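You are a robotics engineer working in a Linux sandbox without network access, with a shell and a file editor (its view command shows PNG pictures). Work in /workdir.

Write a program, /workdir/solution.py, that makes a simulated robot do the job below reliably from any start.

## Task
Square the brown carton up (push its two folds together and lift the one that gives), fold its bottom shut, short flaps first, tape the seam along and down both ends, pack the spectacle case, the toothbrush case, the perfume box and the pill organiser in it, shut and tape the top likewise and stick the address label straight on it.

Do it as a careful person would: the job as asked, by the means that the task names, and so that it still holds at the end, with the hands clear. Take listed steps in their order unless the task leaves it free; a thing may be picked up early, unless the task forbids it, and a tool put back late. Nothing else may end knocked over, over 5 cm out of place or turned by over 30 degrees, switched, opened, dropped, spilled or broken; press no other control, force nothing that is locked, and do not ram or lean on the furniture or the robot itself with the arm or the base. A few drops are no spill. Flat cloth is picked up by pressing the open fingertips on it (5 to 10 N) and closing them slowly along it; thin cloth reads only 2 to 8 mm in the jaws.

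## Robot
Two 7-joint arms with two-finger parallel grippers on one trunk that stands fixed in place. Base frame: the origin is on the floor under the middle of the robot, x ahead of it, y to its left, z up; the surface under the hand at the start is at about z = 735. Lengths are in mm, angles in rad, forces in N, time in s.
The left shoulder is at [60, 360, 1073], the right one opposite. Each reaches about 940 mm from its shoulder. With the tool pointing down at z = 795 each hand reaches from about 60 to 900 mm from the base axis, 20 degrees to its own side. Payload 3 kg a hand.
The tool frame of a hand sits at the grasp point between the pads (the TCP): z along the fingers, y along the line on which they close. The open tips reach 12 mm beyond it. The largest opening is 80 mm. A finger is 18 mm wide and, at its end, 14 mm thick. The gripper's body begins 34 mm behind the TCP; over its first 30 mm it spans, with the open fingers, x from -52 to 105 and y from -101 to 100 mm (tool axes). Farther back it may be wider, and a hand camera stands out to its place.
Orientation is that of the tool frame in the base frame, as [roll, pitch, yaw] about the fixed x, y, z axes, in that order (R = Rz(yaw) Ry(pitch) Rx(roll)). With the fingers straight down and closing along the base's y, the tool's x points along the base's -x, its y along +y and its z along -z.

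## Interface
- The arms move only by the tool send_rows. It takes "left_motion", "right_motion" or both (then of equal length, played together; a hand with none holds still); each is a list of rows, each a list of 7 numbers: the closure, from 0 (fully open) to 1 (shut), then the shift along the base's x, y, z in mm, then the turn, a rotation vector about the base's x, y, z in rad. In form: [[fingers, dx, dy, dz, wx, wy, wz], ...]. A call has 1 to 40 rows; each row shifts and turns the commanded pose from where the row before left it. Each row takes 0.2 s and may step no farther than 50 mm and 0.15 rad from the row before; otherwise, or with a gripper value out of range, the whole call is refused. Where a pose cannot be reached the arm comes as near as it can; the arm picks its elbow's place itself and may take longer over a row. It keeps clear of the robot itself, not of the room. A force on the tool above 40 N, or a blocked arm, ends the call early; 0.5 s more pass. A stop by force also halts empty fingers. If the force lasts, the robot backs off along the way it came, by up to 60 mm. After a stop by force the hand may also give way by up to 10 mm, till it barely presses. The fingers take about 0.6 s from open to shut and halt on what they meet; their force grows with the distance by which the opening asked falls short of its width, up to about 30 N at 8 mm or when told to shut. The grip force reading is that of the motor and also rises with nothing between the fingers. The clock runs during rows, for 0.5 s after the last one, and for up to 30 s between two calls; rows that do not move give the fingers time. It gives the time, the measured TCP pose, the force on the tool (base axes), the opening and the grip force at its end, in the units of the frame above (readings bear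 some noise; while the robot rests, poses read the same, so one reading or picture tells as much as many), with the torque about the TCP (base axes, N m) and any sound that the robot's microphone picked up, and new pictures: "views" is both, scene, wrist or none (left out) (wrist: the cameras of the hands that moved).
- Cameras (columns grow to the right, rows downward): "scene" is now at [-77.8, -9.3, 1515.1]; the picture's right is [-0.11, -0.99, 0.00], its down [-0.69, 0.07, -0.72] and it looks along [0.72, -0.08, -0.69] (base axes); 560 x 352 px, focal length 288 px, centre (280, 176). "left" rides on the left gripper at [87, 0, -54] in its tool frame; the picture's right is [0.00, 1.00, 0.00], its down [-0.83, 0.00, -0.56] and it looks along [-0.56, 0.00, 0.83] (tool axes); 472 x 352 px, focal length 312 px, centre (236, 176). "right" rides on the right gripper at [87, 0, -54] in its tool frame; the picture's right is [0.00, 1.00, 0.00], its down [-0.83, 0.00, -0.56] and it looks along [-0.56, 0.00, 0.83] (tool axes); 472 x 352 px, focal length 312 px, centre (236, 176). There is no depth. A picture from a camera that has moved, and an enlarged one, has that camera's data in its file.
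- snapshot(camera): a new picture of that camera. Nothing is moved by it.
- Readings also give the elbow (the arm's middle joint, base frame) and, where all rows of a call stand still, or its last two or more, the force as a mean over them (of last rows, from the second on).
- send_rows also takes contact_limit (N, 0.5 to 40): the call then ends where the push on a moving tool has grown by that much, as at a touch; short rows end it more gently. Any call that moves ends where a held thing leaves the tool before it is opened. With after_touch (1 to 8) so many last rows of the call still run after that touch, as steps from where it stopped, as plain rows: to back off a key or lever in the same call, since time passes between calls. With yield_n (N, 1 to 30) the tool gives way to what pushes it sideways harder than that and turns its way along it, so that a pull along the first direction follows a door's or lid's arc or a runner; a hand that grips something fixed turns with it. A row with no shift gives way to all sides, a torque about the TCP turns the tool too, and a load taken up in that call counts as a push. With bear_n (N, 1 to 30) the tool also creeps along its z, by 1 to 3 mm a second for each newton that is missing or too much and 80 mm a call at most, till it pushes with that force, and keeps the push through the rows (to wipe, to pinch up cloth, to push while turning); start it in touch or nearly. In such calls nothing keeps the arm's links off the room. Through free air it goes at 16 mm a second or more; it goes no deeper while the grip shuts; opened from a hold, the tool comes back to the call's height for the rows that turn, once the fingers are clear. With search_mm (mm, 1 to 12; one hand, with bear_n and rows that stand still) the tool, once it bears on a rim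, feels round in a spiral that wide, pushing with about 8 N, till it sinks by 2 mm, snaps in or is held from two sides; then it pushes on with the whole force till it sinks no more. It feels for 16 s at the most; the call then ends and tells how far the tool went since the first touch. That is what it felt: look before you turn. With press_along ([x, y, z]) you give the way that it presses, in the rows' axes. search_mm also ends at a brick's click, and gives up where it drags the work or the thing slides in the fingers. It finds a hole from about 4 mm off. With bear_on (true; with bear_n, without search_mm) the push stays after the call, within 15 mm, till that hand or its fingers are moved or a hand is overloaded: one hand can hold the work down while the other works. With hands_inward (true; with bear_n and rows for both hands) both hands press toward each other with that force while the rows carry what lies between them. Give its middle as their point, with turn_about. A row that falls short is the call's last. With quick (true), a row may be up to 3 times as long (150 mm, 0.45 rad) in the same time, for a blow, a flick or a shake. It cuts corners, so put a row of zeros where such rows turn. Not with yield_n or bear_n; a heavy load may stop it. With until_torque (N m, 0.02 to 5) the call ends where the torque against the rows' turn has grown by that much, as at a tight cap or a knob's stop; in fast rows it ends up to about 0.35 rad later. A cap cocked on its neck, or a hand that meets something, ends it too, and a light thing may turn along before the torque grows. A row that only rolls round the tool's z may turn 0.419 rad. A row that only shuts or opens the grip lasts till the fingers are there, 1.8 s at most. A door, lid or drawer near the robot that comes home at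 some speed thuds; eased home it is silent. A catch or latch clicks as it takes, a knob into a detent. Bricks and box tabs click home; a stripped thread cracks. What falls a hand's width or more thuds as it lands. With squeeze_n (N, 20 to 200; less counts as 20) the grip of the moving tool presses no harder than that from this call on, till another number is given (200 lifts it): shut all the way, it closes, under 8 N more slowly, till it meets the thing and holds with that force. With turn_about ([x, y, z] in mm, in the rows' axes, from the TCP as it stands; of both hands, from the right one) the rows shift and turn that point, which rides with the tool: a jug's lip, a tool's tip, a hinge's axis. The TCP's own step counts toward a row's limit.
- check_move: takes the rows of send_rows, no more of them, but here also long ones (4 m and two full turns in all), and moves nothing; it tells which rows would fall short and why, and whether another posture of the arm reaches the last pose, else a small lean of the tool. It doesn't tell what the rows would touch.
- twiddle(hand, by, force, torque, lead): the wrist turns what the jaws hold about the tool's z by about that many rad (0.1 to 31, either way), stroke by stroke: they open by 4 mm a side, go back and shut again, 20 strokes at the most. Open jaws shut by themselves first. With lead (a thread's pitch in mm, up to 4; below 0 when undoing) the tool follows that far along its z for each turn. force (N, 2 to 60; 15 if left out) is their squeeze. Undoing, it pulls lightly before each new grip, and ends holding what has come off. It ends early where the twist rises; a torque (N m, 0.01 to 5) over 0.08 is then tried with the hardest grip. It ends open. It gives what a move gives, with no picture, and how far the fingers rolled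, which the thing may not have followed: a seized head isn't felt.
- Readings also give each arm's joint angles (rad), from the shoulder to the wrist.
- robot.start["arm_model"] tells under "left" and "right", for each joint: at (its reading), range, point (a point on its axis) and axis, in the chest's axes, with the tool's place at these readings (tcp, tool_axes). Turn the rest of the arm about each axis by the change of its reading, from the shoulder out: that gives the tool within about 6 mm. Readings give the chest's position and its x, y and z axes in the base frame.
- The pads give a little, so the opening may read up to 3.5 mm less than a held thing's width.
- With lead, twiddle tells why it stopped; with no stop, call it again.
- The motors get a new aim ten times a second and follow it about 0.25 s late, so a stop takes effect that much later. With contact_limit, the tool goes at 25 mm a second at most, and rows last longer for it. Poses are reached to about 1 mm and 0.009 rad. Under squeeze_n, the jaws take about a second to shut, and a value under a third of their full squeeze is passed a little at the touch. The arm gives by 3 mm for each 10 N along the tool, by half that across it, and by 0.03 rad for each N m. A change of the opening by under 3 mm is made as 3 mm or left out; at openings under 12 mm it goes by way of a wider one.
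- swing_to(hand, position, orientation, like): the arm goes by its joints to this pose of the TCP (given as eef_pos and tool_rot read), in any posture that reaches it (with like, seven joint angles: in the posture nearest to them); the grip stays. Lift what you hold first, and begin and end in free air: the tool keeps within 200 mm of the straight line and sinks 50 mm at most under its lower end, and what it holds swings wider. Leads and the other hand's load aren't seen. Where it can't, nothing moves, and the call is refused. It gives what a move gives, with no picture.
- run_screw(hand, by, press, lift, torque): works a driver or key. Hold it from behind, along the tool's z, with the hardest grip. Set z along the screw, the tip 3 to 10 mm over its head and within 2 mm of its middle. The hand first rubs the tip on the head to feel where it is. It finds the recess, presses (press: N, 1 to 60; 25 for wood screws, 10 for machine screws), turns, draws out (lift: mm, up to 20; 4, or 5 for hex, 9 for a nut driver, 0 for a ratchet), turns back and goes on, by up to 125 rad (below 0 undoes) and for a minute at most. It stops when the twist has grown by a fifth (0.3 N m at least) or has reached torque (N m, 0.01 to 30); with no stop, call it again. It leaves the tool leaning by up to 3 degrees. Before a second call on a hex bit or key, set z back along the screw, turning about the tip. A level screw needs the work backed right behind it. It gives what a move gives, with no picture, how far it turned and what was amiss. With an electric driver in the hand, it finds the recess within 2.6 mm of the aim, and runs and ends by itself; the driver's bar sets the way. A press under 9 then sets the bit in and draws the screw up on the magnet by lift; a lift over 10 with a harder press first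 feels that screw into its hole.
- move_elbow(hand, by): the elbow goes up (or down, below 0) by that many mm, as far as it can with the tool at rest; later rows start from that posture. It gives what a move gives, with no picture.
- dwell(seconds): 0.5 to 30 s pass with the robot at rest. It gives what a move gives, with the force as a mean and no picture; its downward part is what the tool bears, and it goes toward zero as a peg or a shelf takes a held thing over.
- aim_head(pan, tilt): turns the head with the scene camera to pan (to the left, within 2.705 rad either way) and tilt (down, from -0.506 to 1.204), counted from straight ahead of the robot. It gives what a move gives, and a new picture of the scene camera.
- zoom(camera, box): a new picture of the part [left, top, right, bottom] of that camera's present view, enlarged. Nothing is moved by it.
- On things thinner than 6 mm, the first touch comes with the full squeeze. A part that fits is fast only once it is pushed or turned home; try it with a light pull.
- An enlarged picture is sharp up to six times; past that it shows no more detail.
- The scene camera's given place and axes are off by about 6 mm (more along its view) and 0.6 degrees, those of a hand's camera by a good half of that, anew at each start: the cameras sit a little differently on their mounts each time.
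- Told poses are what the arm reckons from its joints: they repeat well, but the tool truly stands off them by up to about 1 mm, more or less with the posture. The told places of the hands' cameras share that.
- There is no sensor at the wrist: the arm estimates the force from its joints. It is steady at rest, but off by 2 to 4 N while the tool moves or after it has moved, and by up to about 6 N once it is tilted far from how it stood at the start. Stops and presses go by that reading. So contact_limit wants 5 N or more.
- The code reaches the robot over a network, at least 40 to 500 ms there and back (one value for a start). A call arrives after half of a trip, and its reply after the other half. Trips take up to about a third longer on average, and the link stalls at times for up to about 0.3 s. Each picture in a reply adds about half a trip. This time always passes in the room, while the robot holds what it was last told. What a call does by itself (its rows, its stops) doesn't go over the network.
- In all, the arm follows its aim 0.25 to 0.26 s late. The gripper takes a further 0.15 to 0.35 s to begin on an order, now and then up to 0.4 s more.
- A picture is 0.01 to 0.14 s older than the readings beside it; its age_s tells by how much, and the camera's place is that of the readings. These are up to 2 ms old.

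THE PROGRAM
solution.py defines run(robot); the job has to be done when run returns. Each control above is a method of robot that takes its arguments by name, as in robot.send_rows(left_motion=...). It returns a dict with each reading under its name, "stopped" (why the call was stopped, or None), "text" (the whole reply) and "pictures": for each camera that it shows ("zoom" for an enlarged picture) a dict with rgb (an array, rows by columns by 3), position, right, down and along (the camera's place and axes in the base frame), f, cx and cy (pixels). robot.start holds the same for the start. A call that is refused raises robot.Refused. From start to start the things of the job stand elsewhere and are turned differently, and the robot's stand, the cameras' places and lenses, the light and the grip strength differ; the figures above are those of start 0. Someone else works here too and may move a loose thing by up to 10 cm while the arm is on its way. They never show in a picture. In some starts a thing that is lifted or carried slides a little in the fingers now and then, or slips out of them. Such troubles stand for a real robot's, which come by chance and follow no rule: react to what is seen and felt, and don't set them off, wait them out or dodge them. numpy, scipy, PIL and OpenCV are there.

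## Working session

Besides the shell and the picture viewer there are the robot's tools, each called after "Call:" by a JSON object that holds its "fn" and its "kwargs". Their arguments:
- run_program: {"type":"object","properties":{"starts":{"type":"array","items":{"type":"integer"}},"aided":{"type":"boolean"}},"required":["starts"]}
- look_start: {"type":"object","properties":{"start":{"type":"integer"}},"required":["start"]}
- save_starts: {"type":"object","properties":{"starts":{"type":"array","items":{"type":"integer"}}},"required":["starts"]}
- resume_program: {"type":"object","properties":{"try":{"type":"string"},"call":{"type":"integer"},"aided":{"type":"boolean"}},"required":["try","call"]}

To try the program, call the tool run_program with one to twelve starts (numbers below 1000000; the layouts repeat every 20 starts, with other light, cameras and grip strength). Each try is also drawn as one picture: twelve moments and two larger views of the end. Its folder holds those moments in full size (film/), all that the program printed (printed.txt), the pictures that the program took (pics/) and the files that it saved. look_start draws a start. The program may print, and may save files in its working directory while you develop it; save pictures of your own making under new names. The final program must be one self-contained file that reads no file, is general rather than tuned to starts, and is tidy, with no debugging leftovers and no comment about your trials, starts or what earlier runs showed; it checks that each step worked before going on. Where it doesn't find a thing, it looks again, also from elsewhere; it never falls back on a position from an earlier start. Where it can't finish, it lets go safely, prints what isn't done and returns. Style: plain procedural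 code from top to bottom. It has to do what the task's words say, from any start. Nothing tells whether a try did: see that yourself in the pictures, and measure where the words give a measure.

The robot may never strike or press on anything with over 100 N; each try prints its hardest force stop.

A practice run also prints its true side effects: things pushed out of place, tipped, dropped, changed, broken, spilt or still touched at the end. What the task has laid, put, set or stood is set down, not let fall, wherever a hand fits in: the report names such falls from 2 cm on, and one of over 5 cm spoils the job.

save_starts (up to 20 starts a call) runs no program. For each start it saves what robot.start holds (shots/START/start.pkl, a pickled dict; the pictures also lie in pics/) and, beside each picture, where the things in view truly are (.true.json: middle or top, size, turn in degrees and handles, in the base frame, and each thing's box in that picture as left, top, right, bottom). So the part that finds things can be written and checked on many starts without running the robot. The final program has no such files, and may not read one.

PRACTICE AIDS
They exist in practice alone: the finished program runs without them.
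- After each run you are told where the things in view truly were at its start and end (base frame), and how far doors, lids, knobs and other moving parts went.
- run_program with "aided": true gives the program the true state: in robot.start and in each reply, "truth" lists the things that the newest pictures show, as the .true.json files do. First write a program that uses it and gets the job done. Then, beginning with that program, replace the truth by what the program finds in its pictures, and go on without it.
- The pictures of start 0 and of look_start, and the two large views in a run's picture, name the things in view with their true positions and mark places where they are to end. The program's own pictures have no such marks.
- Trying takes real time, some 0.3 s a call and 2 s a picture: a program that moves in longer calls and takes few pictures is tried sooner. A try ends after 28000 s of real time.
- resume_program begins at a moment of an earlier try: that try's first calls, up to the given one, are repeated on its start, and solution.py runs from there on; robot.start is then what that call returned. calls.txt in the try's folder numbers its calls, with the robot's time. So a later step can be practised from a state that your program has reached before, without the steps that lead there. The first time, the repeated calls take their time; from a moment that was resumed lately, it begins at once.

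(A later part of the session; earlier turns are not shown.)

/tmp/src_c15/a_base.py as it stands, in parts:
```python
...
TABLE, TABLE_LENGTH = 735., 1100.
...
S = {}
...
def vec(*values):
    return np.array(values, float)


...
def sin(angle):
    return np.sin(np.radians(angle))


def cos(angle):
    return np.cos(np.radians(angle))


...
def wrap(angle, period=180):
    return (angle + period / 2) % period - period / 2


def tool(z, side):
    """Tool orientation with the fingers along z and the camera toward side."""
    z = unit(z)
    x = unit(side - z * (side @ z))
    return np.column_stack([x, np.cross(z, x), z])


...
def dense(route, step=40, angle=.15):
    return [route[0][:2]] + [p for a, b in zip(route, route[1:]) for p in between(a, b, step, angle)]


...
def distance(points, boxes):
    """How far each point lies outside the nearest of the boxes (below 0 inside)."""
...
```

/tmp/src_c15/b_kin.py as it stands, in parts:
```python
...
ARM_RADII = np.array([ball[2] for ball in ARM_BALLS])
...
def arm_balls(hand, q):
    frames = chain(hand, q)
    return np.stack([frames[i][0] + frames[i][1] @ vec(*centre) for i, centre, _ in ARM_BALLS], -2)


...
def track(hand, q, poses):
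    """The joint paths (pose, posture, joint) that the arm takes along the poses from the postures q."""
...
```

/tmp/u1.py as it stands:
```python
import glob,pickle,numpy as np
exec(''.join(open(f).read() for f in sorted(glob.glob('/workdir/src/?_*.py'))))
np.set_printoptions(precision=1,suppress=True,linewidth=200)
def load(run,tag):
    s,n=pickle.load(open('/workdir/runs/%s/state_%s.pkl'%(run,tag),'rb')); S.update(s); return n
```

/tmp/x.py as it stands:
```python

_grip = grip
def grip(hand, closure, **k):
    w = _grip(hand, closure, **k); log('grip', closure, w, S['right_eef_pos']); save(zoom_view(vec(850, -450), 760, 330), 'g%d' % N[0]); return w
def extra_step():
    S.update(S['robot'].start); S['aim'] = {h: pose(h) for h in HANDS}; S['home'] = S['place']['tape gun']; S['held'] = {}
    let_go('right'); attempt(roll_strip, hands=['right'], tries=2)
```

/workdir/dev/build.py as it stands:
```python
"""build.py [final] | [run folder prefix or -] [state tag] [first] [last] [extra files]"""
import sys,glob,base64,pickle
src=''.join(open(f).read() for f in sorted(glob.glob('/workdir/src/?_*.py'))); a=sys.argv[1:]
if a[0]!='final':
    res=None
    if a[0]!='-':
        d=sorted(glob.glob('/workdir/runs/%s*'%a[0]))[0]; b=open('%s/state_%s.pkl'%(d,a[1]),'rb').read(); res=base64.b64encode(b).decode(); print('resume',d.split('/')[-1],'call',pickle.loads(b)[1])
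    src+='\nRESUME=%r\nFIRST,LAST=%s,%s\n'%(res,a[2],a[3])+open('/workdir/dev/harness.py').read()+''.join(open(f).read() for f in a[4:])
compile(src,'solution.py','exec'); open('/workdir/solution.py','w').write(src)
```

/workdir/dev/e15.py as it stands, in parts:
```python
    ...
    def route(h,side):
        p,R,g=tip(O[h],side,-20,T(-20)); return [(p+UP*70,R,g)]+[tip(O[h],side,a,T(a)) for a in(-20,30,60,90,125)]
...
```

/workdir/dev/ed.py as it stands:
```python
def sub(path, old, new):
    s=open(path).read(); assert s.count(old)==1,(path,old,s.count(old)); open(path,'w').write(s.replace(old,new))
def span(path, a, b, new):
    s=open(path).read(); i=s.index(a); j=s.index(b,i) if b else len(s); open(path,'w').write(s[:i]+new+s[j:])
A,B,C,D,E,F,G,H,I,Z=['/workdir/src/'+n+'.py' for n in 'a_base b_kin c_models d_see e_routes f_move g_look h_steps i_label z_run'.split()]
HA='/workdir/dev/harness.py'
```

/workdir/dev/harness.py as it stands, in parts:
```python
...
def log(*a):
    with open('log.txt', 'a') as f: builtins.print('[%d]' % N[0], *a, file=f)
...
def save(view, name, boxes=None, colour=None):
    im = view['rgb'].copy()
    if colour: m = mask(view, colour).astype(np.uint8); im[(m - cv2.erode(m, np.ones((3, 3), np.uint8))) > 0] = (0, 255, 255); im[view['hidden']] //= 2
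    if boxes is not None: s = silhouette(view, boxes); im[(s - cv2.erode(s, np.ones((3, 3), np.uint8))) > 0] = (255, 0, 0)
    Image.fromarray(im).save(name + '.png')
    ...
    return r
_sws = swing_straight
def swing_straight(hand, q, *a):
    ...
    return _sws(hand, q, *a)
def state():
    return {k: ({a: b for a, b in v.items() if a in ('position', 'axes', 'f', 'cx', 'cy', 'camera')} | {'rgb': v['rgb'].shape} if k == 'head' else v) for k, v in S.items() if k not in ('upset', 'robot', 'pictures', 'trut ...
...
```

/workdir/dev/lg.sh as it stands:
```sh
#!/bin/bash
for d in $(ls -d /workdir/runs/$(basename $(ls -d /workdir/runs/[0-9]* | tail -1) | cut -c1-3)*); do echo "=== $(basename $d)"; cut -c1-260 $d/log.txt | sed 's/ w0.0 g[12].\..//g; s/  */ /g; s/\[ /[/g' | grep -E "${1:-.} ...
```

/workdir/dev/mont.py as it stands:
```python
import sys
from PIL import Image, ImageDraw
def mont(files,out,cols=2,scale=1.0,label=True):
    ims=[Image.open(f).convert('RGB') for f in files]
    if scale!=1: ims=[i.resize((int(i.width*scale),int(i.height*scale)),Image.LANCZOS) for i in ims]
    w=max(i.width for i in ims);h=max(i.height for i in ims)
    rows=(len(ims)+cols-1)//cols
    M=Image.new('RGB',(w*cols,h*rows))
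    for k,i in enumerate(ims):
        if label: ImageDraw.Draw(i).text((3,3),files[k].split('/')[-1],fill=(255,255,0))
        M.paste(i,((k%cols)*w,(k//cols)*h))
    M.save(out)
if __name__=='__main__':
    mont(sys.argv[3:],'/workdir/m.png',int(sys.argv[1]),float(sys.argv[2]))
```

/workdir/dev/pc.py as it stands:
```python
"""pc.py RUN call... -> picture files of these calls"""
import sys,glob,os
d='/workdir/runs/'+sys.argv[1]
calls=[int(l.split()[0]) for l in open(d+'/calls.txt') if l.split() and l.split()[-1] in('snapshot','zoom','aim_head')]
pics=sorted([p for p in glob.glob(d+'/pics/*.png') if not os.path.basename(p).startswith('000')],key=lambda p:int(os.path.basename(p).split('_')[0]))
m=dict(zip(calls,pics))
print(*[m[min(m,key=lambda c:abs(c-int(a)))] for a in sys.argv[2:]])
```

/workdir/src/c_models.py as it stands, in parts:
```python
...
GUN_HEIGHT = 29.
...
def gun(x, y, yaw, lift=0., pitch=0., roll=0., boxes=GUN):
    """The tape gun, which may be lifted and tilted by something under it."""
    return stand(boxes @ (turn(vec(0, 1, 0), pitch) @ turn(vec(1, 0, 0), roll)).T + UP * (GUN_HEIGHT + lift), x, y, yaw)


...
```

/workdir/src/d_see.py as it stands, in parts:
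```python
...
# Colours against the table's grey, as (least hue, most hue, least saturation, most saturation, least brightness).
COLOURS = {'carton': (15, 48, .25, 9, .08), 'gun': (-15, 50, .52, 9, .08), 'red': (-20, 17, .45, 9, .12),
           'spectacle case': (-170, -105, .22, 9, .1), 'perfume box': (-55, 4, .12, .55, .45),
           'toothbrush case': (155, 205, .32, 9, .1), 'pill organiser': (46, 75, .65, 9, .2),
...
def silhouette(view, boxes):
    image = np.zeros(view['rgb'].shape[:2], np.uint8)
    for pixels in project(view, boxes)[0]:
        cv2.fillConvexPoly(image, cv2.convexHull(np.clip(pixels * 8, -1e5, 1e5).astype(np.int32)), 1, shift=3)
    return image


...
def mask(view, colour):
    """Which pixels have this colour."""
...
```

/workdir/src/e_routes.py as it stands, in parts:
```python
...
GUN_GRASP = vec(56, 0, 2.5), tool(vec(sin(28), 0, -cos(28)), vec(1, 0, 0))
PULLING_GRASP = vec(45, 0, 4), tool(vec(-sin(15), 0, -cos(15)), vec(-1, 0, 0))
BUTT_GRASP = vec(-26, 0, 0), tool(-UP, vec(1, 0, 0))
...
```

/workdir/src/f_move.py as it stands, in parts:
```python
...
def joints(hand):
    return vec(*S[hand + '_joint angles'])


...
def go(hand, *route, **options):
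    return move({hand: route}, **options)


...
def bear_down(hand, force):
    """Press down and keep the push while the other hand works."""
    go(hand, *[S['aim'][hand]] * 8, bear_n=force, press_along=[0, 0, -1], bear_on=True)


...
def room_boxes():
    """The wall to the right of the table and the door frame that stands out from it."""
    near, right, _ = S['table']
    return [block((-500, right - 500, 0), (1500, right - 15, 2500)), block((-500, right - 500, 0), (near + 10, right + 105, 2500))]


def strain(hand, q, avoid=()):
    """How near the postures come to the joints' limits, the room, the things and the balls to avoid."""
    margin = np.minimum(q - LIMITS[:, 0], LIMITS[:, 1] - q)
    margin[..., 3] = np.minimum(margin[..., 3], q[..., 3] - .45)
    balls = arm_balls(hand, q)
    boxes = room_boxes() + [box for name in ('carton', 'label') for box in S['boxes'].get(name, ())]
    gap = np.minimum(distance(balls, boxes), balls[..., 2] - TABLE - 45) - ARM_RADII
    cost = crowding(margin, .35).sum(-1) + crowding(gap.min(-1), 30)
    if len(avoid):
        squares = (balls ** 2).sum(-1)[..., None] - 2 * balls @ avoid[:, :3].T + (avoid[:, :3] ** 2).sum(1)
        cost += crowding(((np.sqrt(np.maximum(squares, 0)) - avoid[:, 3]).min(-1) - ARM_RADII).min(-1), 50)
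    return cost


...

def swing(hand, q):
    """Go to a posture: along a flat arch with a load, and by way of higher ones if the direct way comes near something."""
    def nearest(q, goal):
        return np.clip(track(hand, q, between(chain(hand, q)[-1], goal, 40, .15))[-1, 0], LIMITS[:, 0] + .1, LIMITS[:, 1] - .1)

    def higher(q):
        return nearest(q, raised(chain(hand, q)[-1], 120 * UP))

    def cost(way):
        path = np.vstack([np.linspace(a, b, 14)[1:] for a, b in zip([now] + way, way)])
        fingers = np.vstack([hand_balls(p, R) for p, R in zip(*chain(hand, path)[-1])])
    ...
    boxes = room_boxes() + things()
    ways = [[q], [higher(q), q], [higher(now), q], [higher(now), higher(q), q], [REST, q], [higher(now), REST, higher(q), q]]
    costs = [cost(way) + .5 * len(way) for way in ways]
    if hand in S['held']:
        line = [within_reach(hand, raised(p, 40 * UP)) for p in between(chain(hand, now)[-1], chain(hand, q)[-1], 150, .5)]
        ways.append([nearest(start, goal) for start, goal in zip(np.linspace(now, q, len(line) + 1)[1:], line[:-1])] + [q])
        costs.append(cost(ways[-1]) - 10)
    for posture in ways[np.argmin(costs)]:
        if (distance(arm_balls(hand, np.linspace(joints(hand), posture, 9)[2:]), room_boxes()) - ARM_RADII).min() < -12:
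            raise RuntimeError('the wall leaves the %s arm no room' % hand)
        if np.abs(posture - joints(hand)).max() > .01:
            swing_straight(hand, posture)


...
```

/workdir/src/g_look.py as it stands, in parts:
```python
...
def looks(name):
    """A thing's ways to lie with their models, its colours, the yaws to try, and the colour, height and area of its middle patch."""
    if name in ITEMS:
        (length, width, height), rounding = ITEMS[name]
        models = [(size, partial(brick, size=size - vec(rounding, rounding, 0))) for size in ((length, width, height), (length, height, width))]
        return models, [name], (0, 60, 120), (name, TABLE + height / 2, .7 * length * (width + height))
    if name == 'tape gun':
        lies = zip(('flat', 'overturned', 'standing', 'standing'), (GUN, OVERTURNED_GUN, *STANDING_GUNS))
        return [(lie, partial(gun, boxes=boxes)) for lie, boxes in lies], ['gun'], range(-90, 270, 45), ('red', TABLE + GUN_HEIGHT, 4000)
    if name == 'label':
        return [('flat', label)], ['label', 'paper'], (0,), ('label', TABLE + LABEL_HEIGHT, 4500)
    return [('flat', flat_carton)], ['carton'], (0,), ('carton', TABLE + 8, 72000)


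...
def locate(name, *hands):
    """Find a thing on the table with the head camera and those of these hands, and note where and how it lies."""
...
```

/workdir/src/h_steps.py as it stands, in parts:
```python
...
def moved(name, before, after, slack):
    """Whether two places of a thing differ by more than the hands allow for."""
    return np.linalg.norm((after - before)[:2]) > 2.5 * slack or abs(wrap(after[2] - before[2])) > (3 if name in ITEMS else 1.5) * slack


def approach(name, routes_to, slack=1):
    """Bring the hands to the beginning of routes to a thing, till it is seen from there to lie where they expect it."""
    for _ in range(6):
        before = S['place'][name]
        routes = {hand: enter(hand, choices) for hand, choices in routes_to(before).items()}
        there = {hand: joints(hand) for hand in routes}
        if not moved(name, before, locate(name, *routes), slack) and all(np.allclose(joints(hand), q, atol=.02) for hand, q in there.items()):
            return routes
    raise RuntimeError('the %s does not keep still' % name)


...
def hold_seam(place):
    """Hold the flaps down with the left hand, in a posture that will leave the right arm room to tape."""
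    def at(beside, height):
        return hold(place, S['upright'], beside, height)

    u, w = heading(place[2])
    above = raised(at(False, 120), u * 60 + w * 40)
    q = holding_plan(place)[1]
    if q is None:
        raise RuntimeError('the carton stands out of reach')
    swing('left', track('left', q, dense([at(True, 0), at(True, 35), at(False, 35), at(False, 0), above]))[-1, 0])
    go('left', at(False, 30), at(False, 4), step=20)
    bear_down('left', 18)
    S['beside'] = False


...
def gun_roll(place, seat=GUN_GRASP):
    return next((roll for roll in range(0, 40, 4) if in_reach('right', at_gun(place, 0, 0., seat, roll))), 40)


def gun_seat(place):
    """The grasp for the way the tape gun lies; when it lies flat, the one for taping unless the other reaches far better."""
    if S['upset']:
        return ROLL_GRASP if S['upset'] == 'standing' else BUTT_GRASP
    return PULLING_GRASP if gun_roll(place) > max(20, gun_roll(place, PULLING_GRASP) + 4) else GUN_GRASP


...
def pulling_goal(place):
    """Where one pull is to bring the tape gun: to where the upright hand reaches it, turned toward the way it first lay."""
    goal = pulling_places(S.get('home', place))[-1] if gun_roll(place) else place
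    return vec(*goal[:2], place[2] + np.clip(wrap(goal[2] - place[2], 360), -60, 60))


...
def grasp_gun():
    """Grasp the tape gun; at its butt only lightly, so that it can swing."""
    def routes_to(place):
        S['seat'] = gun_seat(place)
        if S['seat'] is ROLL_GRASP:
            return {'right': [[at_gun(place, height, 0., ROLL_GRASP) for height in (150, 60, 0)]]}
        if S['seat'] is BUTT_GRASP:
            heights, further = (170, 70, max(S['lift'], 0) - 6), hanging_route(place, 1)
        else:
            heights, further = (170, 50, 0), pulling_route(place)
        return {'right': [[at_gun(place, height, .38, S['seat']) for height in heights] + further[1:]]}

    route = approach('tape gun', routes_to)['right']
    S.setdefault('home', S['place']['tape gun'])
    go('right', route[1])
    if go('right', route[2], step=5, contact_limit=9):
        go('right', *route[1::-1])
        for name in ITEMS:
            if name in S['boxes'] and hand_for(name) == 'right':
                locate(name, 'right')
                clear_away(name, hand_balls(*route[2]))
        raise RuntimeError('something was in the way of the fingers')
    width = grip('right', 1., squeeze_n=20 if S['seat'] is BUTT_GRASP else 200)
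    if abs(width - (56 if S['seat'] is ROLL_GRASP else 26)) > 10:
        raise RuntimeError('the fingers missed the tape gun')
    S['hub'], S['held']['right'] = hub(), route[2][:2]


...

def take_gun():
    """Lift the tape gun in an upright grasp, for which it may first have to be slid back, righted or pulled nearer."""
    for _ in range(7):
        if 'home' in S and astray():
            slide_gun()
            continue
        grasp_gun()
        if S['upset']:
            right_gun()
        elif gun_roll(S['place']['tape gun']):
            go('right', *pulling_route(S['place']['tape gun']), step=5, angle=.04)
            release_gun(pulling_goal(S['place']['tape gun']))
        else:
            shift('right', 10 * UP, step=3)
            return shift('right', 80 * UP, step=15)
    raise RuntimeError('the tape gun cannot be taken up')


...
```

Call:
{"fn": "resume_program", "kwargs": {"try": "121_start79", "call": 523, "aided": true}}

```text
start 79: the program ran to its end; ended at 1205 s after 75 calls; force stops 0; side effects: lp carton back top is still touched; lp carton front top is still touched; picture: runs/125_start79/film.png
truly, at the start (base frame, mm): brown carton middle [722.0, -76.0, 737.0], turned -96.0 degrees; spectacle case middle [617.0, 146.0, 752.0], turned -92.0 degrees; brown carton inside top [678.0, -71.0, 823.0], turned -96.0 degrees; toothbrush case middle [732.0, -461.0, 748.0], turned -107.0 degrees; perfume box middle [752.0, 290.0, 753.0], turned -64.0 degrees; pill organiser middle [619.0, -421.0, 746.0], turned 76.0 degrees; address label middle [878.0, 208.0, 810.0], turned -106.0 degrees; brown carton back bottom flap middle [612.0, -235.0, 747.0], turned to 0.0 degrees (shut 90.0, open 0.0); brown carton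 back wall middle [705.0, -245.0, 747.0], turned to 178.0 degrees (shut 90.0, open 0.0); brown carton left bottom flap middle [637.0, -32.0, 744.0], turned to 0.0 degrees (shut 90.0, open 0.0); brown carton front bottom flap middle [629.0, -66.0, 737.0], turned to 0.0 degrees (shut 90.0, open 0.0); brown carton left wall middle [726.0, -41.0, 744.0], turned to 2.0 degrees (shut 90.0, open 0.0); brown carton back top flap middle [799.0, -254.0, 747.0], turned to 0.0 degrees (shut 90.0, open 0.0); brown carton left top flap middle [815.0, -50.0, 744.0], turned to 0.0 degrees (shut 90.0, open 0.0); label feeder middle [903.0, 201.0, 772.0], turned -106.0 degrees; brown carton front top flap middle [816.0, -85.0, 737.0], turned to 0.0 degrees (shut 90.0, open 0.0)
truly, at the end (base frame, mm): toothbrush case middle [713.0, -69.0, 789.0], turned -54.0 degrees; address label middle [878.0, 208.0, 810.0], turned -106.0 degrees; brown carton left top flap middle [641.0, -38.0, 835.0], turned to 89.3 degrees (shut 90.0, open 0.0); brown carton front top flap middle [723.0, -75.0, 844.0], turned to 81.5 degrees (shut 90.0, open 0.0); brown carton back top flap middle [652.0, -127.0, 843.0], turned to 82.8 degrees (shut 90.0, open 0.0); brown carton left wall middle [615.0, -3.0, 787.0], turned to 89.8 degrees (shut 90.0, open 0.0); brown carton back wall middle [618.0, -153.0, 787.0], turned to 90.2 degrees (shut 90.0, open 0.0); brown carton right top flap middle [734.0, -164.0, 835.0], turned to 89.3 degrees (shut 90.0, open 0.0); label feeder middle [903.0, 201.0, 772.0], turned -106.0 degrees; leaflet middle [1059.0, -117.0, 868.0], turned -85.0 degrees
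truly, parts that move: brown carton back bottom flap turns from 90 (shut) to 0 (open) degrees: 0 at the start, 0 to 0 on the way, 0 at the end; brown carton back wall turns from 90 (shut) to 0 (open) degrees: 178 at the start, 90.1 to 178 on the way, 90.2 at the end; brown carton left bottom flap turns from 90 (shut) to 0 (open) degrees: 0 at the start, 0 to 0 on the way, 0 at the end; brown carton front bottom flap turns from 90 (shut) to 0 (open) degrees: 0 at the start, 0 to 0 on the way, 0 at the end; brown carton left wall turns from 90 (shut) to 0 (open) degrees: 2 at the start, 2 to 89.9 on the way, 89.8 at the end; brown carton back top flap turns from 90 (shut) to 0 (open) degrees: 0 at the start, 0 to 87.5 on the way, 82.8 at the end; brown carton left top flap turns from 90 (shut) to 0 (open) degrees: 0 at the start, 0 to 89.6 on the way, 89.3 at the end; brown carton front top flap turns from 90 (shut) to 0 (open) degrees: 0 at the start, 0 to 87 on the way, 81.5 at the end
Trying again, because swing_to was refused: it found no way there; nothing moved
```

```bash
cd /workdir && for r in 124 125; do cut -c1-200 runs/${r}_start79/log.txt | sed 's/  */ /g'; done; python3 dev/mont.py 5 .5 runs/124*/g[0-9]*.png runs/125*/g[0-9]*.png
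```

```text
[484] grip 0.0 79.8 [848.9, -413.5, 1004.6]
[489] carton [ 685.6 -100.3 126.4 90.9 90. 87.3 90. 1.3] err [-2.1 0.9 -0.6] [0.88] ba=87.4 fr=86.8 le=89.6 ri=89.6
[490] tape gun [ 952.1 -345.9 159.4] err [-0.9 -0.9 0.4] [0.55, 0.55, 0.14, 0.17, 0.35, 0.35, 0.26, 0.26] None [] 0.0 0
[494] tape gun ('right',) [ 954.1 -344.8 159.8] err [1.1 0.2 0.8] [0.54, 0.54, 0.15, 0.17, 0.3, 0.3, 0.21, 0.21] None [-2.9 -2. -9.6] 2.5 0
[497] grip 1.0 24.9 [910.8, -332.0, 775.6]
[499] hub 23522 0.788 true tcp [-45.6 2.4 -3.1] dir [-92.4 -13.3 -18.5] grip 21.3 F [0.7, -2.7, 9.0]
[501] send_rows the right forearm leant on something, up to 27 N | stopped in row 23 (right hand): the arm was blocked; the commanded pose is now the measured one
[501] PRINT Trying again, because a move was stopped: stopped in row 23 (right hand): the arm was blocked; the commanded pose is now the measured one
[502] send_rows the right forearm leant on something, up to 34 N | stopped in row 2 (right hand): the arm was blocked (forearm on something outside); the commanded pose is now the measur
[502] PRINT While letting go, a move was stopped: stopped in row 2 (right hand): the arm was blocked (forearm on something outside); the commanded pose is now the measured one
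[503] grip 0.7 24.1 [803.6, -445.4, 768.2]
[505] send_rows the right forearm leant on something, up to 31 N | stopped in row 2 (right hand): the arm was blocked; the commanded pose is now the measured one
[505] PRINT While letting go, a move was stopped: stopped in row 2 (right hand): the arm was blocked; the commanded pose is now the measured one
[507] carton [ 686.1 -100.4 126.4 82.7 90. 80.5 90. 1.2] err [-1.7 0.9 -0.6] [0.93] ba=80.1 fr=78.6 le=89.1 ri=89.2
[508] tape gun [ 839.3 -410. -153.3] err [ 3.3 9. -11.3] [0.87, 0.87, 0.25, 0.25, 0.36, 0.36, 0.4, 0.4] None [] 0.0 0
[512] tape gun ('right',) [ 833.2 -412.9 -152.3] err [-5.8 -3.9 0.7] [0.75, 0.24, 0.32, 0.39] None [-31.4 -0.6 0.2] -13.7 0
[516] tape gun ('right',) [ 840.5 -410.4 -152.6] err [ 1.5 -1.4 0.4] [0.84, 0.85, 0.35, 0.35, 0.29, 0.31, 0.23, 0.22] None [0.4 1.7 2.9] -1.4 0
[520] tape gun ('right',) [ 834.9 -412.2 -152.3] err [-4.1 -3.2 0.7] [0.76, 0.26, 0.24, 0.49] None [-48.7 3. -9.6] -10.7 0
[524] tape gun ('right',) [ 840.5 -410.3 -152.5] err [ 1.5 -1.3 0.5] [0.85, 0.85, 0.32, 0.33, 0.32, 0.32, 0.22, 0.21] None [-0.2 1.5 2.8] -1.4 0
[528] tape gun ('right',) [ 834.7 -412.3 -152.2] err [-4.3 -3.3 0.8] [0.78, 0.28, 0.36, 0.34] None [-27.6 -2. 0. ] -9.8 0
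[532] tape gun ('right',) [ 840.5 -410.4 -152.5] err [ 1.5 -1.4 0.5] [0.82, 0.83, 0.34, 0.34, 0.32, 0.32, 0.21, 0.21] None [-0.7 1.5 1.4] -1.5 0
[532] FAILED RuntimeError('the tape gun does not keep still') [('extra_step', 2004), ('attempt', 966), ('roll_strip', 1608), ('take_gun', 1558), ('grasp_gun', 1485), ('approach', 1154)]
[532] l p[652.4 -50.1 865.6] F[-1.2 0.3 5.1] w80.0 g0.0 r p[ 763.9 -396.9 932.8] F[-2.8 0.5 1.2] w49.6 g0.1 taken
[484] grip 0.0 80.0 [835.6, -433.7, 1138.5]
[487] carton [ 686. -100.7 126.4 89.1 90. 85.3 90. 1.3] err [-1.7 0.5 -0.6] [0.9] ba=84.9 fr=84 le=89.4 ri=89.4
[501] tape gun [ 973.3 -430.4 149.8] err [ 5.3 -4.4 -1.2] [0.5, 0.5, 0.18, 0.18, 0.4, 0.39, 0.24, 0.24, 0.49, 0.49, 0.21, 0.21, 0.37, 0.37, 0.23, 0.23, 0.48, 0.48, 0.19, 0.22, 0.44, 0.44, 0.43, 0.43
[505] tape gun ('right',) [ 968.4 -426.4 151.6] err [ 0.4 -0.4 0.6] [0.67, 0.67, 0.17, 0.18, 0.18, 0.19, 0.22, 0.23] None [-3.3 0.6 5.7] 3.3 0
[507] send_rows stopped in row 23 (right hand): touch
[512] carton [ 686. -100.8 126.4 86.1 90. 83.3 90. 1.2] err [-1.7 0.4 -0.6] [0.93] ba=82.7 fr=81.5 le=89.3 ri=89.3
[533] PRINT Trying again, because swing_to was refused: it found no way there; nothing moved
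[534] grip 0.0 80.0 [566.5, -52.7, 1137.9]
[537] carton [ 686.1 -100.8 126.3 85.9 90. 83.4 90. 1.2] err [-1.6 0.4 -0.7] [0.94] ba=82.7 fr=81.4 le=89.3 ri=89.3
[558] FAILED RuntimeError('swing_to was refused: it found no way there; nothing moved') [('extra_step', 2004), ('attempt', 966), ('roll_strip', 1608), ('take_gun', 1555), ('astray', 1504), ('locate', 
[558] l p[652.2 -50.3 862.6] F[-0.2 0.4 6.4] w80.0 g0.1 r p[ 567.2 -52.1 1136.5] F[-1. 0.5 0.2] w80.0 g0.0 
```

View /workdir/m.png

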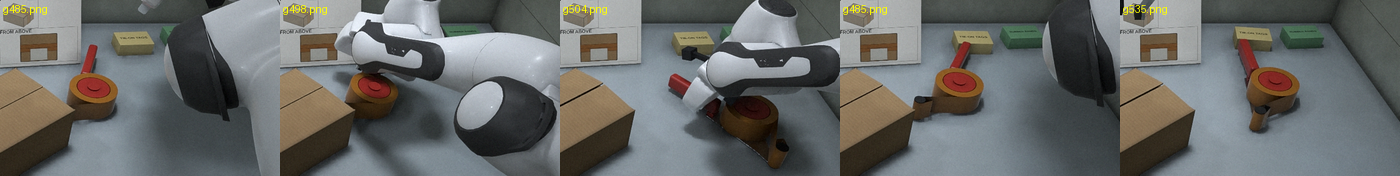

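```bash
cd /workdir && python3 dev/mont.py 3 .9 runs/124_start79/f490_0.png $(python3 dev/pc.py 121_start79 526) $(ls runs/125_start79/f51[3-9]_0.png | head -1); cat > /tmp/t.py <<'EOF'
exec(open('/tmp/u1.py').read())
from PIL import Image
d=pickle.load(open('runs/124_start79/f494.pkl','rb')); S.update(d['S']); t=d['TR']['red tape gun']; p=(*t['handles'][0][:2],t['yaw'])
out=[]
for v in d['views']:
    im=v['rgb'].copy(); m=mask(v,'gun').astype(np.uint8); im[(m-cv2.erode(m,np.ones((3,3),np.uint8)))>0]=(0,255,255); im[v['hidden']]//=2
    s=silhouette(v,gun(*p)); im[(s-cv2.erode(s,np.ones((3,3),np.uint8)))>0]=(0,255,0); out.append(im)
Image.fromarray(cv2.resize(np.hstack(out),None,fx=1.4,fy=1.4)).save('m.png')
EOF
python3 /tmp/t.py
```

```text
(no output)
```

View /workdir/m.png

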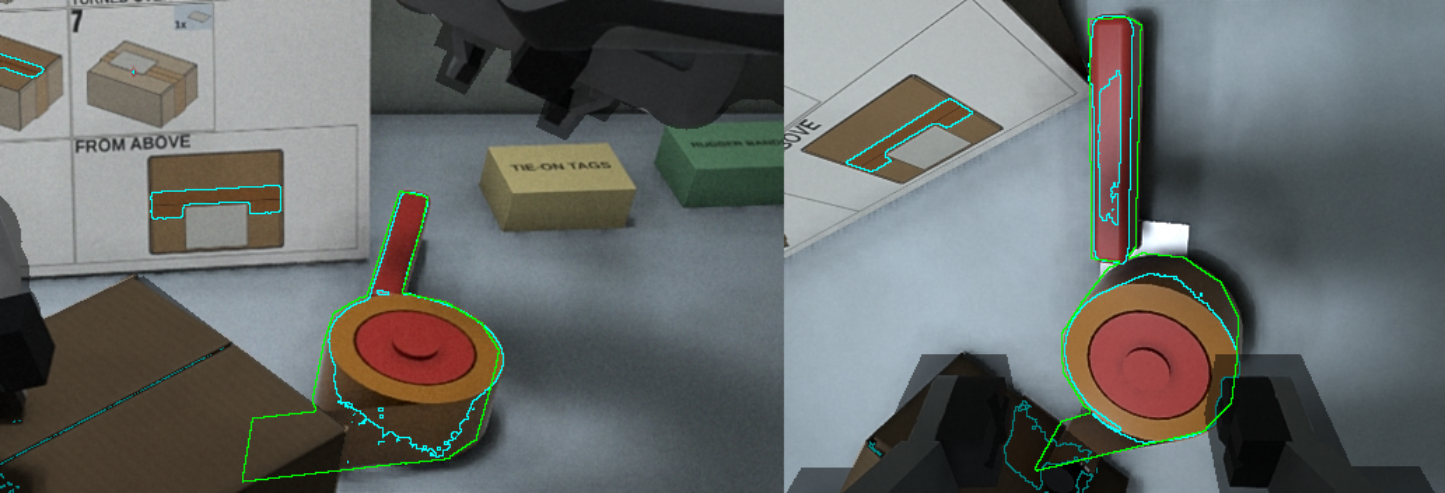

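```bash
cd /workdir && cat > /tmp/p.py <<'EOF'
exec(open('/workdir/dev/ed.py').read())
sub(D,"'gun': (-15, 50, .52, 9, .08), ","'gun': (-15, 50, .52, 9, .08), 'shaded gun': (-20, 46, .3, 9, .06),\n           ")
sub(D,"'red': (-20, 17, .45, 9, .12),\n           'spectacle","'red': (-20, 17, .45, 9, .12), 'spectacle")
sub(G,"        return [(lie, partial(gun, boxes=boxes)) for lie, boxes in lies], ['gun'], range(-90, 270, 45), ('red', TABLE + GUN_HEIGHT, 4000)",
"        models = [(lie, partial(gun, boxes=boxes)) for lie, boxes in lies]\n        return models, ['gun', 'shaded gun'], range(-90, 270, 45), ('red', TABLE + GUN_HEIGHT, 4000)")
sub(E,"PULLING_GRASP = vec(45, 0, 4), tool(vec(-sin(15), 0, -cos(15)), vec(-1, 0, 0))","PULLING_GRASP = vec(54, 0, 4), tool(vec(-sin(9), 0, -cos(9)), vec(1, 0, 0))")
sub(H,"np.clip(wrap(goal[2] - place[2], 360), -60, 60)","wrap(goal[2] - place[2], 360)")
sub(H,'"""Where one pull is to bring the tape gun: to where the upright hand reaches it, turned toward the way it first lay."""','"""Where a pull is to bring the tape gun: within the upright hand\'s reach, and turned the way it first lay."""')
sub(H,"        S['seat'] = gun_seat(place)\n","        S['seat'] = seats.setdefault((S['upset'], gun_roll(place) > 28), gun_seat(place))\n")
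sub(H,"    route = approach('tape gun', routes_to)['right']\n","    seats = {}\n    route = approach('tape gun', routes_to)['right']\n")
sub(H,"        S['seat'] = seats.setdefault((S['upset'], gun_roll(place) > 28), gun_seat(place))\n","        S['seat'] = gun_seat(place)\n")
sub(H,"    seats = {}\n","")
sub(H,'''    for _ in range(6):
        before = S['place'][name]
''','''    for look in range(6):
        before, upset = S['place'][name], S['upset']
''')
sub(H,'''        if not moved(name, before, locate(name, *routes), slack) and all(np.allclose(joints(hand), q, atol=.02) for hand, q in there.items()):
            return routes
''','''        changed = moved(name, before, locate(name, *routes), slack * max(1, look / 2)) or S['upset'] != upset
        if not changed and all(np.allclose(joints(hand), q, atol=.02) for hand, q in there.items()):
            return routes
''')
sub(F,'''        if (distance(arm_balls(hand, np.linspace(joints(hand), posture, 9)[2:]), room_boxes()) - ARM_RADII).min() < -12:
            raise RuntimeError('the wall leaves the %s arm no room' % hand)
''','''        mind_wall(hand, np.linspace(joints(hand), posture, 9)[2:])
''')
sub(F,'''def strain(''','''def mind_wall(hand, path):
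    if (distance(arm_balls(hand, path), room_boxes()) - ARM_RADII).min() < -10:
        raise RuntimeError('the wall leaves the %s arm no room' % hand)


def strain(''')
sub(F,'''    swing(hand, q)
    go(hand, route[0])
''','''    mind_wall(hand, track(hand, q, dense(route)))
    swing(hand, q)
    go(hand, route[0])
''')
sub(H,'''    take_gun()
    upright, place =''','''    bear_down('left', 18)
    take_gun()
    upright, place =''')
span(HA,'_sws = swing_straight','def state():','''_mw = mind_wall
def mind_wall(hand, path):
    g = (distance(arm_balls(hand, path), room_boxes()) - ARM_RADII).min()
    if g < 8: log('   WALL', hand, '%.0f' % g)
    _mw(hand, path)
''')
EOF
python3 /tmp/p.py; python3 dev/build.py 121_start79 13 0 0 /tmp/x.py
```

```text
resume 121_start79 call 483
```

Call:
{"fn": "resume_program", "kwargs": {"try": "121_start79", "call": 520, "aided": true}}

```text
start 79: the program ran to its end; ended at 1697 s after 192 calls; force stops 0; side effects: lp carton back top is still touched; lp carton front top is still touched; picture: runs/126_start79/film.png
truly, at the start (base frame, mm): brown carton middle [722.0, -76.0, 737.0], turned -96.0 degrees; spectacle case middle [617.0, 146.0, 752.0], turned -92.0 degrees; brown carton inside top [678.0, -71.0, 823.0], turned -96.0 degrees; toothbrush case middle [732.0, -461.0, 748.0], turned -107.0 degrees; perfume box middle [752.0, 290.0, 753.0], turned -64.0 degrees; pill organiser middle [619.0, -421.0, 746.0], turned 76.0 degrees; address label middle [878.0, 208.0, 810.0], turned -106.0 degrees; brown carton back bottom flap middle [612.0, -235.0, 747.0], turned to 0.0 degrees (shut 90.0, open 0.0); brown carton back wall middle [705.0, -245.0, 747.0], turned to 178.0 degrees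 (shut 90.0, open 0.0); brown carton left bottom flap middle [637.0, -32.0, 744.0], turned to 0.0 degrees (shut 90.0, open 0.0); brown carton front bottom flap middle [629.0, -66.0, 737.0], turned to 0.0 degrees (shut 90.0, open 0.0); brown carton left wall middle [726.0, -41.0, 744.0], turned to 2.0 degrees (shut 90.0, open 0.0); brown carton back top flap middle [799.0, -254.0, 747.0], turned to 0.0 degrees (shut 90.0, open 0.0); brown carton left top flap middle [815.0, -50.0, 744.0], turned to 0.0 degrees (shut 90.0, open 0.0); label feeder middle [903.0, 201.0, 772.0], turned -106.0 degrees; brown carton front top flap middle [816.0, -85.0, 737.0], turned to 0.0 degrees (shut 90.0, open 0.0)
truly, at the end (base frame, mm): address label middle [878.0, 208.0, 810.0], turned -106.0 degrees; brown carton left top flap middle [642.0, -38.0, 834.0], turned to 90.0 degrees (shut 90.0, open 0.0); brown carton front top flap middle [724.0, -75.0, 838.0], turned to 90.3 degrees (shut 90.0, open 0.0); brown carton back top flap middle [654.0, -128.0, 838.0], turned to 90.3 degrees (shut 90.0, open 0.0); brown carton left wall middle [616.0, -4.0, 787.0], turned to 89.8 degrees (shut 90.0, open 0.0); brown carton back wall middle [619.0, -153.0, 787.0], turned to 90.2 degrees (shut 90.0, open 0.0); brown carton right top flap middle [735.0, -165.0, 834.0], turned to 90.0 degrees (shut 90.0, open 0.0); brown carton right wall middle [761.0, -200.0, 787.0], turned to 89.8 degrees (shut 90.0, open 0.0); label feeder middle [903.0, 201.0, 772.0], turned -106.0 degrees; leaflet middle [1059.0, -117.0, 868.0], turned -85.0 degrees
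truly, parts that move: brown carton back bottom flap turns from 90 (shut) to 0 (open) degrees: 0 at the start, 0 to 90 on the way, 90 at the end; brown carton back wall turns from 90 (shut) to 0 (open) degrees: 178 at the start, 90.1 to 178 on the way, 90.2 at the end; brown carton left bottom flap turns from 90 (shut) to 0 (open) degrees: 0 at the start, 0 to 89.7 on the way, 89.7 at the end; brown carton front bottom flap turns from 90 (shut) to 0 (open) degrees: 0 at the start, 0 to 0 on the way, 0 at the end; brown carton left wall turns from 90 (shut) to 0 (open) degrees: 2 at the start, 2 to 89.9 on the way, 89.8 at the end; brown carton back top flap turns from 90 (shut) to 0 (open) degrees: 0 at the start, 0 to 90.3 on the way, 90.3 at the end; brown carton left top flap turns from 90 (shut) to 0 (open) degrees: 0 at the start, 0 to 90 on the way, 90 at the end; brown carton front top flap turns from 90 (shut) to 0 (open) degrees: 0 at the start, 0 to 90.3 on the way, 90.3 at the end
Trying again, because the tape gun cannot be taken up
```

```bash
cd /workdir && dev/lg.sh | sed 's/\[0\.[0-9]*, [0-9., ]*\]//' | cut -c1-160; sed -i 's/let_go(.right.); attempt(roll_strip, hands=\[.right.\], tries=2)/globals()["measure_carton"] = lambda *a: 0; attempt(put_gun_back, hands=["right"], tries=2)/' /tmp/x.py;  python3 dev/build.py 121_start79 13 0 0 /tmp/x.py
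```

```text
=== 126_start79
[484] grip 0.0 79.5 [849.6, -412.9, 1004.0]
[490] carton [685.7 -100.4 126.4 95.4 90. 90. 90. 1.2] err [-2. 0.8 -0.6] [0.83] ba=90.3 fr=90.3 le=90 ri=90
[491] tape gun [960.1 -347.6 155.5] err [1.1 -1.6 0.5]  None [] 0.0 0
[495] tape gun ('right',) [958.1 -346.8 155.4] err [-0.9 -0.8 0.4]  None [7.1 1.1 3.6] 2.6 0
[497] send_rows stopped in row 23 (right hand): touch
[504] carton [685.7 -100.6 126.5 93.2 90. 89.3 90. 1.4] err [-3. 0.6 -0.5] [0.88] ba=90.3 fr=90.3 le=90 ri=90
[505] tape gun [958.9 -431.5 183.4] err [0.9 -1.5 0.4]  None [] 0.0 0
[509] tape gun ('right',) [957.5 -430.1 183.8] err [-0.5 -0.1 0.8]  None [9.2 1.7 2.7] 2.4 0
[511] send_rows stopped in row 22 (right hand): touch
[517] carton [685.6 -100.4 126.3 89.3 90. 89.4 90. 1.3] err [-3.1 1.8 -0.7] [0.89] ba=90.3 fr=90.3 le=90 ri=90
[518] tape gun [974. -444.8 193.1] err [-1. -2.8 1.1]  None [] 0.0 0
[522] tape gun ('right',) [974. -442. 193.3] err [-1. -0. 1.3]  None [11.2 -2.7 9.8] 2.3 0
[524] send_rows stopped in row 23 (right hand): touch
[530] carton [685.7 -100.7 126.4 89.7 90. 90. 90. 1.5] err [-3. 1.5 -0.6] [0.88] ba=90.3 fr=90.3 le=90 ri=90
[531] tape gun [978.6 -447.8 194. ] err [-1.4 -2.8 1. ]  None [] 0.0 0
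[535] tape gun ('right',) [978.8 -444.8 194.3] err [-1.2 0.2 1.3]  None [13.8 2.4 -4. ] 2.1 0
[537] send_rows stopped in row 23 (right hand): touch
[543] carton [686.1 -100.5 126.2 90. 90. 90. 90. 1.3] err [-2.7 1.7 -0.8] [0.88] ba=90.3 fr=90.3 le=90 ri=90
[544] tape gun [980.5 -448.2 194.2] err [-0.5 -3.2 0.2]  None [] 0.0 0
[548] tape gun ('right',) [980.5 -445.3 194.4] err [-0.5 -0.3 0.4]  None [6.9 2. -7.7] 2.1 0
[550] send_rows stopped in row 23 (right hand): touch
[556] carton [685.7 -100.8 126.5 90. 90. 90. 90. 1.4] err [-3.1 1.5 -0.5] [0.88] ba=90.3 fr=90.3 le=90 ri=90
[557] tape gun [981.4 -448.5 194.3] err [-0.6 -3.5 0.3]  None [] 0.0 0
[561] tape gun ('right',) [981.5 -445.6 194.5] err [-0.5 -0.6 0.5]  None [10.2 -1.1 9.9] 2.0 0
[563] send_rows stopped in row 23 (right hand): touch
[569] carton [685.8 -100.7 126.3 89.5 90. 90. 90. 1.4] err [-2.9 1.5 -0.7] [0.88] ba=90.3 fr=90.3 le=90 ri=90
[570] tape gun [982.1 -448.6 194.4] err [-0.9 -3.6 0.4]  None [] 0.0 0
[574] tape gun ('right',) [982.1 -445.8 -165.3] err [-0.9 -0.8 0.7]  None [5.7 -4.9 10.1] 2.0 0
[576] send_rows stopped in row 23 (right hand): touch
[581] PRINT Trying again, because the tape gun cannot be taken up
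[582] grip 0.4 47.6 [433.5, -359.8, 1329.2]
[585] carton [686.1 -100.5 126.2 90. 90. 90. 90. 1.3] err [-2.7 1.7 -0.8] [0.88] ba=90.3 fr=90.3 le=90 ri=90
[586] tape gun [982.4 -448.6 -165.5] err [-0.6 -2.6 0.5]  None [] 0.0 0
[590] tape gun ('right',) [982.3 -445.8 194.8] err [-0.7 0.2 0.8]  None [12.1 0.9 9. ] 1.8 0
[592] send_rows stopped in row 23 (right hand): touch
[598] carton [686.3 -100.8 126.3 90.2 90. 88.9 90. 1.4] err [-2.4 1.4 -0.7] [0.87] ba=90.3 fr=90.3 le=90 ri=90
[599] tape gun [982.5 -448.7 194.5] err [-0.5 -2.7 0.5]  None [] 0.0 0
[603] tape gun ('right',) [982.5 -445.9 194.7] err [-0.5 0.1 0.7]  None [-2.1 -2.2 11.2] 2.0 0
[605] send_rows stopped in row 22 (right hand): touch
[611] carton [686. -100.7 126.4 93.8 90. 88.8 90. 1.3] err [-1.8 0.2 0.4] [0.88] ba=90.3 fr=90.3 le=90 ri=90
[612] tape gun [982.7 -448.7 194.5] err [-0.3 -2.7 0.5]  None [] 0.0 0
[616] tape gun ('right',) [982.5 -445.9 194.8] err [-0.5 0.1 0.8]  None [4.4 2.4 -4.9] 1.9 0
[618] send_rows stopped in row 23 (right hand): touch
[624] carton [686. -100.8 126.4 91.7 90. 88.8 90. 1.3] err [-1.8 0.2 0.4] [0.88] ba=90.3 fr=90.3 le=90 ri=90
[625] tape gun [983.1 -448.9 194.5] err [-0.9 -2.9 0.5]  None [] 0.0 0
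[629] tape gun ('right',) [982.8 -446. 194.8] err [-1.2 -0. 0.8]  None [8.3 -1.3 -4.9] 2.0 0
[631] send_rows stopped in row 23 (right hand): touch
[637] carton [686.1 -100.7 126.2 89.6 90. 90. 90. 1.4] err [-1.7 0.3 0.2] [0.88] ba=90.3 fr=90.3 le=90 ri=90
[638] tape gun [983.2 -448.9 194.5] err [-0.8 -2.9 0.5]  None [] 0.0 0
[642] tape gun ('right',) [983.2 -446.3 194.7] err [-0.8 -0.3 0.7]  None [8. -2.6 12.2] 2.7 0
[644] send_rows stopped in row 23 (right hand): touch
[650] carton [686.4 -100.9 126.3 90.1 90. 90. 90. 1.5] err [-1.4 0.1 0.3] [0.88] ba=90.3 fr=90.3 le=90 ri=90
[651] tape gun [983.5 -449. 194.5] err [-0.5 -3. 0.5]  None [] 0.0 0
[655] tape gun ('right',) [983.4 -446.5 194.6] err [-0.6 -0.5 0.6]  None [8.9 2.7 3. ] 2.6 0
[657] send_rows stopped in row 23 (right hand): touch
[663] carton [686.3 -100.7 126.2 90. 90. 90. 90. 1.4] err [-1.5 0.3 0.2] [0.88] ba=90.3 fr=90.3 le=90 ri=90
[664] tape gun [983.6 -449. 194.6] err [-0.4 -3. 0.6]  None [] 0.0 0
[668] tape gun ('right',) [983.2 -446.1 194.8] err [-0.8 -0.1 0.8]  None [8.3 -2.7 11.8] 2.1 0
[670] send_rows stopped in row 23 (right hand): touch
[675] FAILED RuntimeError('the tape gun cannot be taken up') [('extra_step', 2012), ('attempt', 971), ('roll_strip', 1616), ('take_gun', 1574)]
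[675] l p[652.8 -50.7 854.1] F[0.8 -1. 17.9] w80.0 g0.0 r p[433.1 -359.3 1329. ] F[-0.2 1. 1.4] w47.6 g0.0 
resume 121_start79 call 483
```

Call:
{"fn": "resume_program", "kwargs": {"try": "121_start79", "call": 528, "aided": true}}

```text
start 79: the program ran to its end; ended at 1694 s after 169 calls; force stops 0; side effects: none; picture: runs/127_start79/film.png
truly, at the start (base frame, mm): brown carton middle [722.0, -76.0, 737.0], turned -96.0 degrees; spectacle case middle [617.0, 146.0, 752.0], turned -92.0 degrees; brown carton inside top [678.0, -71.0, 823.0], turned -96.0 degrees; toothbrush case middle [732.0, -461.0, 748.0], turned -107.0 degrees; perfume box middle [752.0, 290.0, 753.0], turned -64.0 degrees; pill organiser middle [619.0, -421.0, 746.0], turned 76.0 degrees; address label middle [878.0, 208.0, 810.0], turned -106.0 degrees; brown carton back bottom flap middle [612.0, -235.0, 747.0], turned to 0.0 degrees (shut 90.0, open 0.0); brown carton back wall middle [705.0, -245.0, 747.0], turned to 178.0 degrees (shut 90.0, open 0.0); brown carton left bottom flap middle [637.0, -32.0, 744.0], turned to 0.0 degrees (shut 90.0, open 0.0); brown carton front bottom flap middle [629.0, -66.0, 737.0], turned to 0.0 degrees (shut 90.0, open 0.0); brown carton left wall middle [726.0, -41.0, 744.0], turned to 2.0 degrees (shut 90.0, open 0.0); brown carton back top flap middle [799.0, -254.0, 747.0], turned to 0.0 degrees (shut 90.0, open 0.0); brown carton left top flap middle [815.0, -50.0, 744.0], turned to 0.0 degrees (shut 90.0, open 0.0); label feeder middle [903.0, 201.0, 772.0], turned -106.0 degrees; brown carton front top flap middle [816.0, -85.0, 737.0], turned to 0.0 degrees (shut 90.0, open 0.0)
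truly, at the end (base frame, mm): brown carton middle [768.0, -25.0, 787.0], turned -62.0 degrees; address label middle [878.0, 208.0, 810.0], turned -106.0 degrees
truly, parts that move: brown carton back bottom flap turns from 90 (shut) to 0 (open) degrees: 0 at the start, 0 to 0 on the way, 0 at the end; brown carton back wall turns from 90 (shut) to 0 (open) degrees: 178 at the start, 90.1 to 178 on the way, 90.2 at the end; brown carton left bottom flap turns from 90 (shut) to 0 (open) degrees: 0 at the start, 0 to 0 on the way, 0 at the end; brown carton front bottom flap turns from 90 (shut) to 0 (open) degrees: 0 at the start, 0 to 0 on the way, 0 at the end; brown carton left wall turns from 90 (shut) to 0 (open) degrees: 2 at the start, 2 to 89.9 on the way, 89.8 at the end; brown carton back top flap turns from 90 (shut) to 0 (open) degrees: 0 at the start, 0 to 87.5 on the way, 38.5 at the end; brown carton left top flap turns from 90 (shut) to 0 (open) degrees: 0 at the start, 0 to 89.6 on the way, 86.2 at the end; brown carton front top flap turns from 90 (shut) to 0 (open) degrees: 0 at the start, 0 to 87 on the way, 36.8 at the end
Trying again, because the tape gun cannot be taken up
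```

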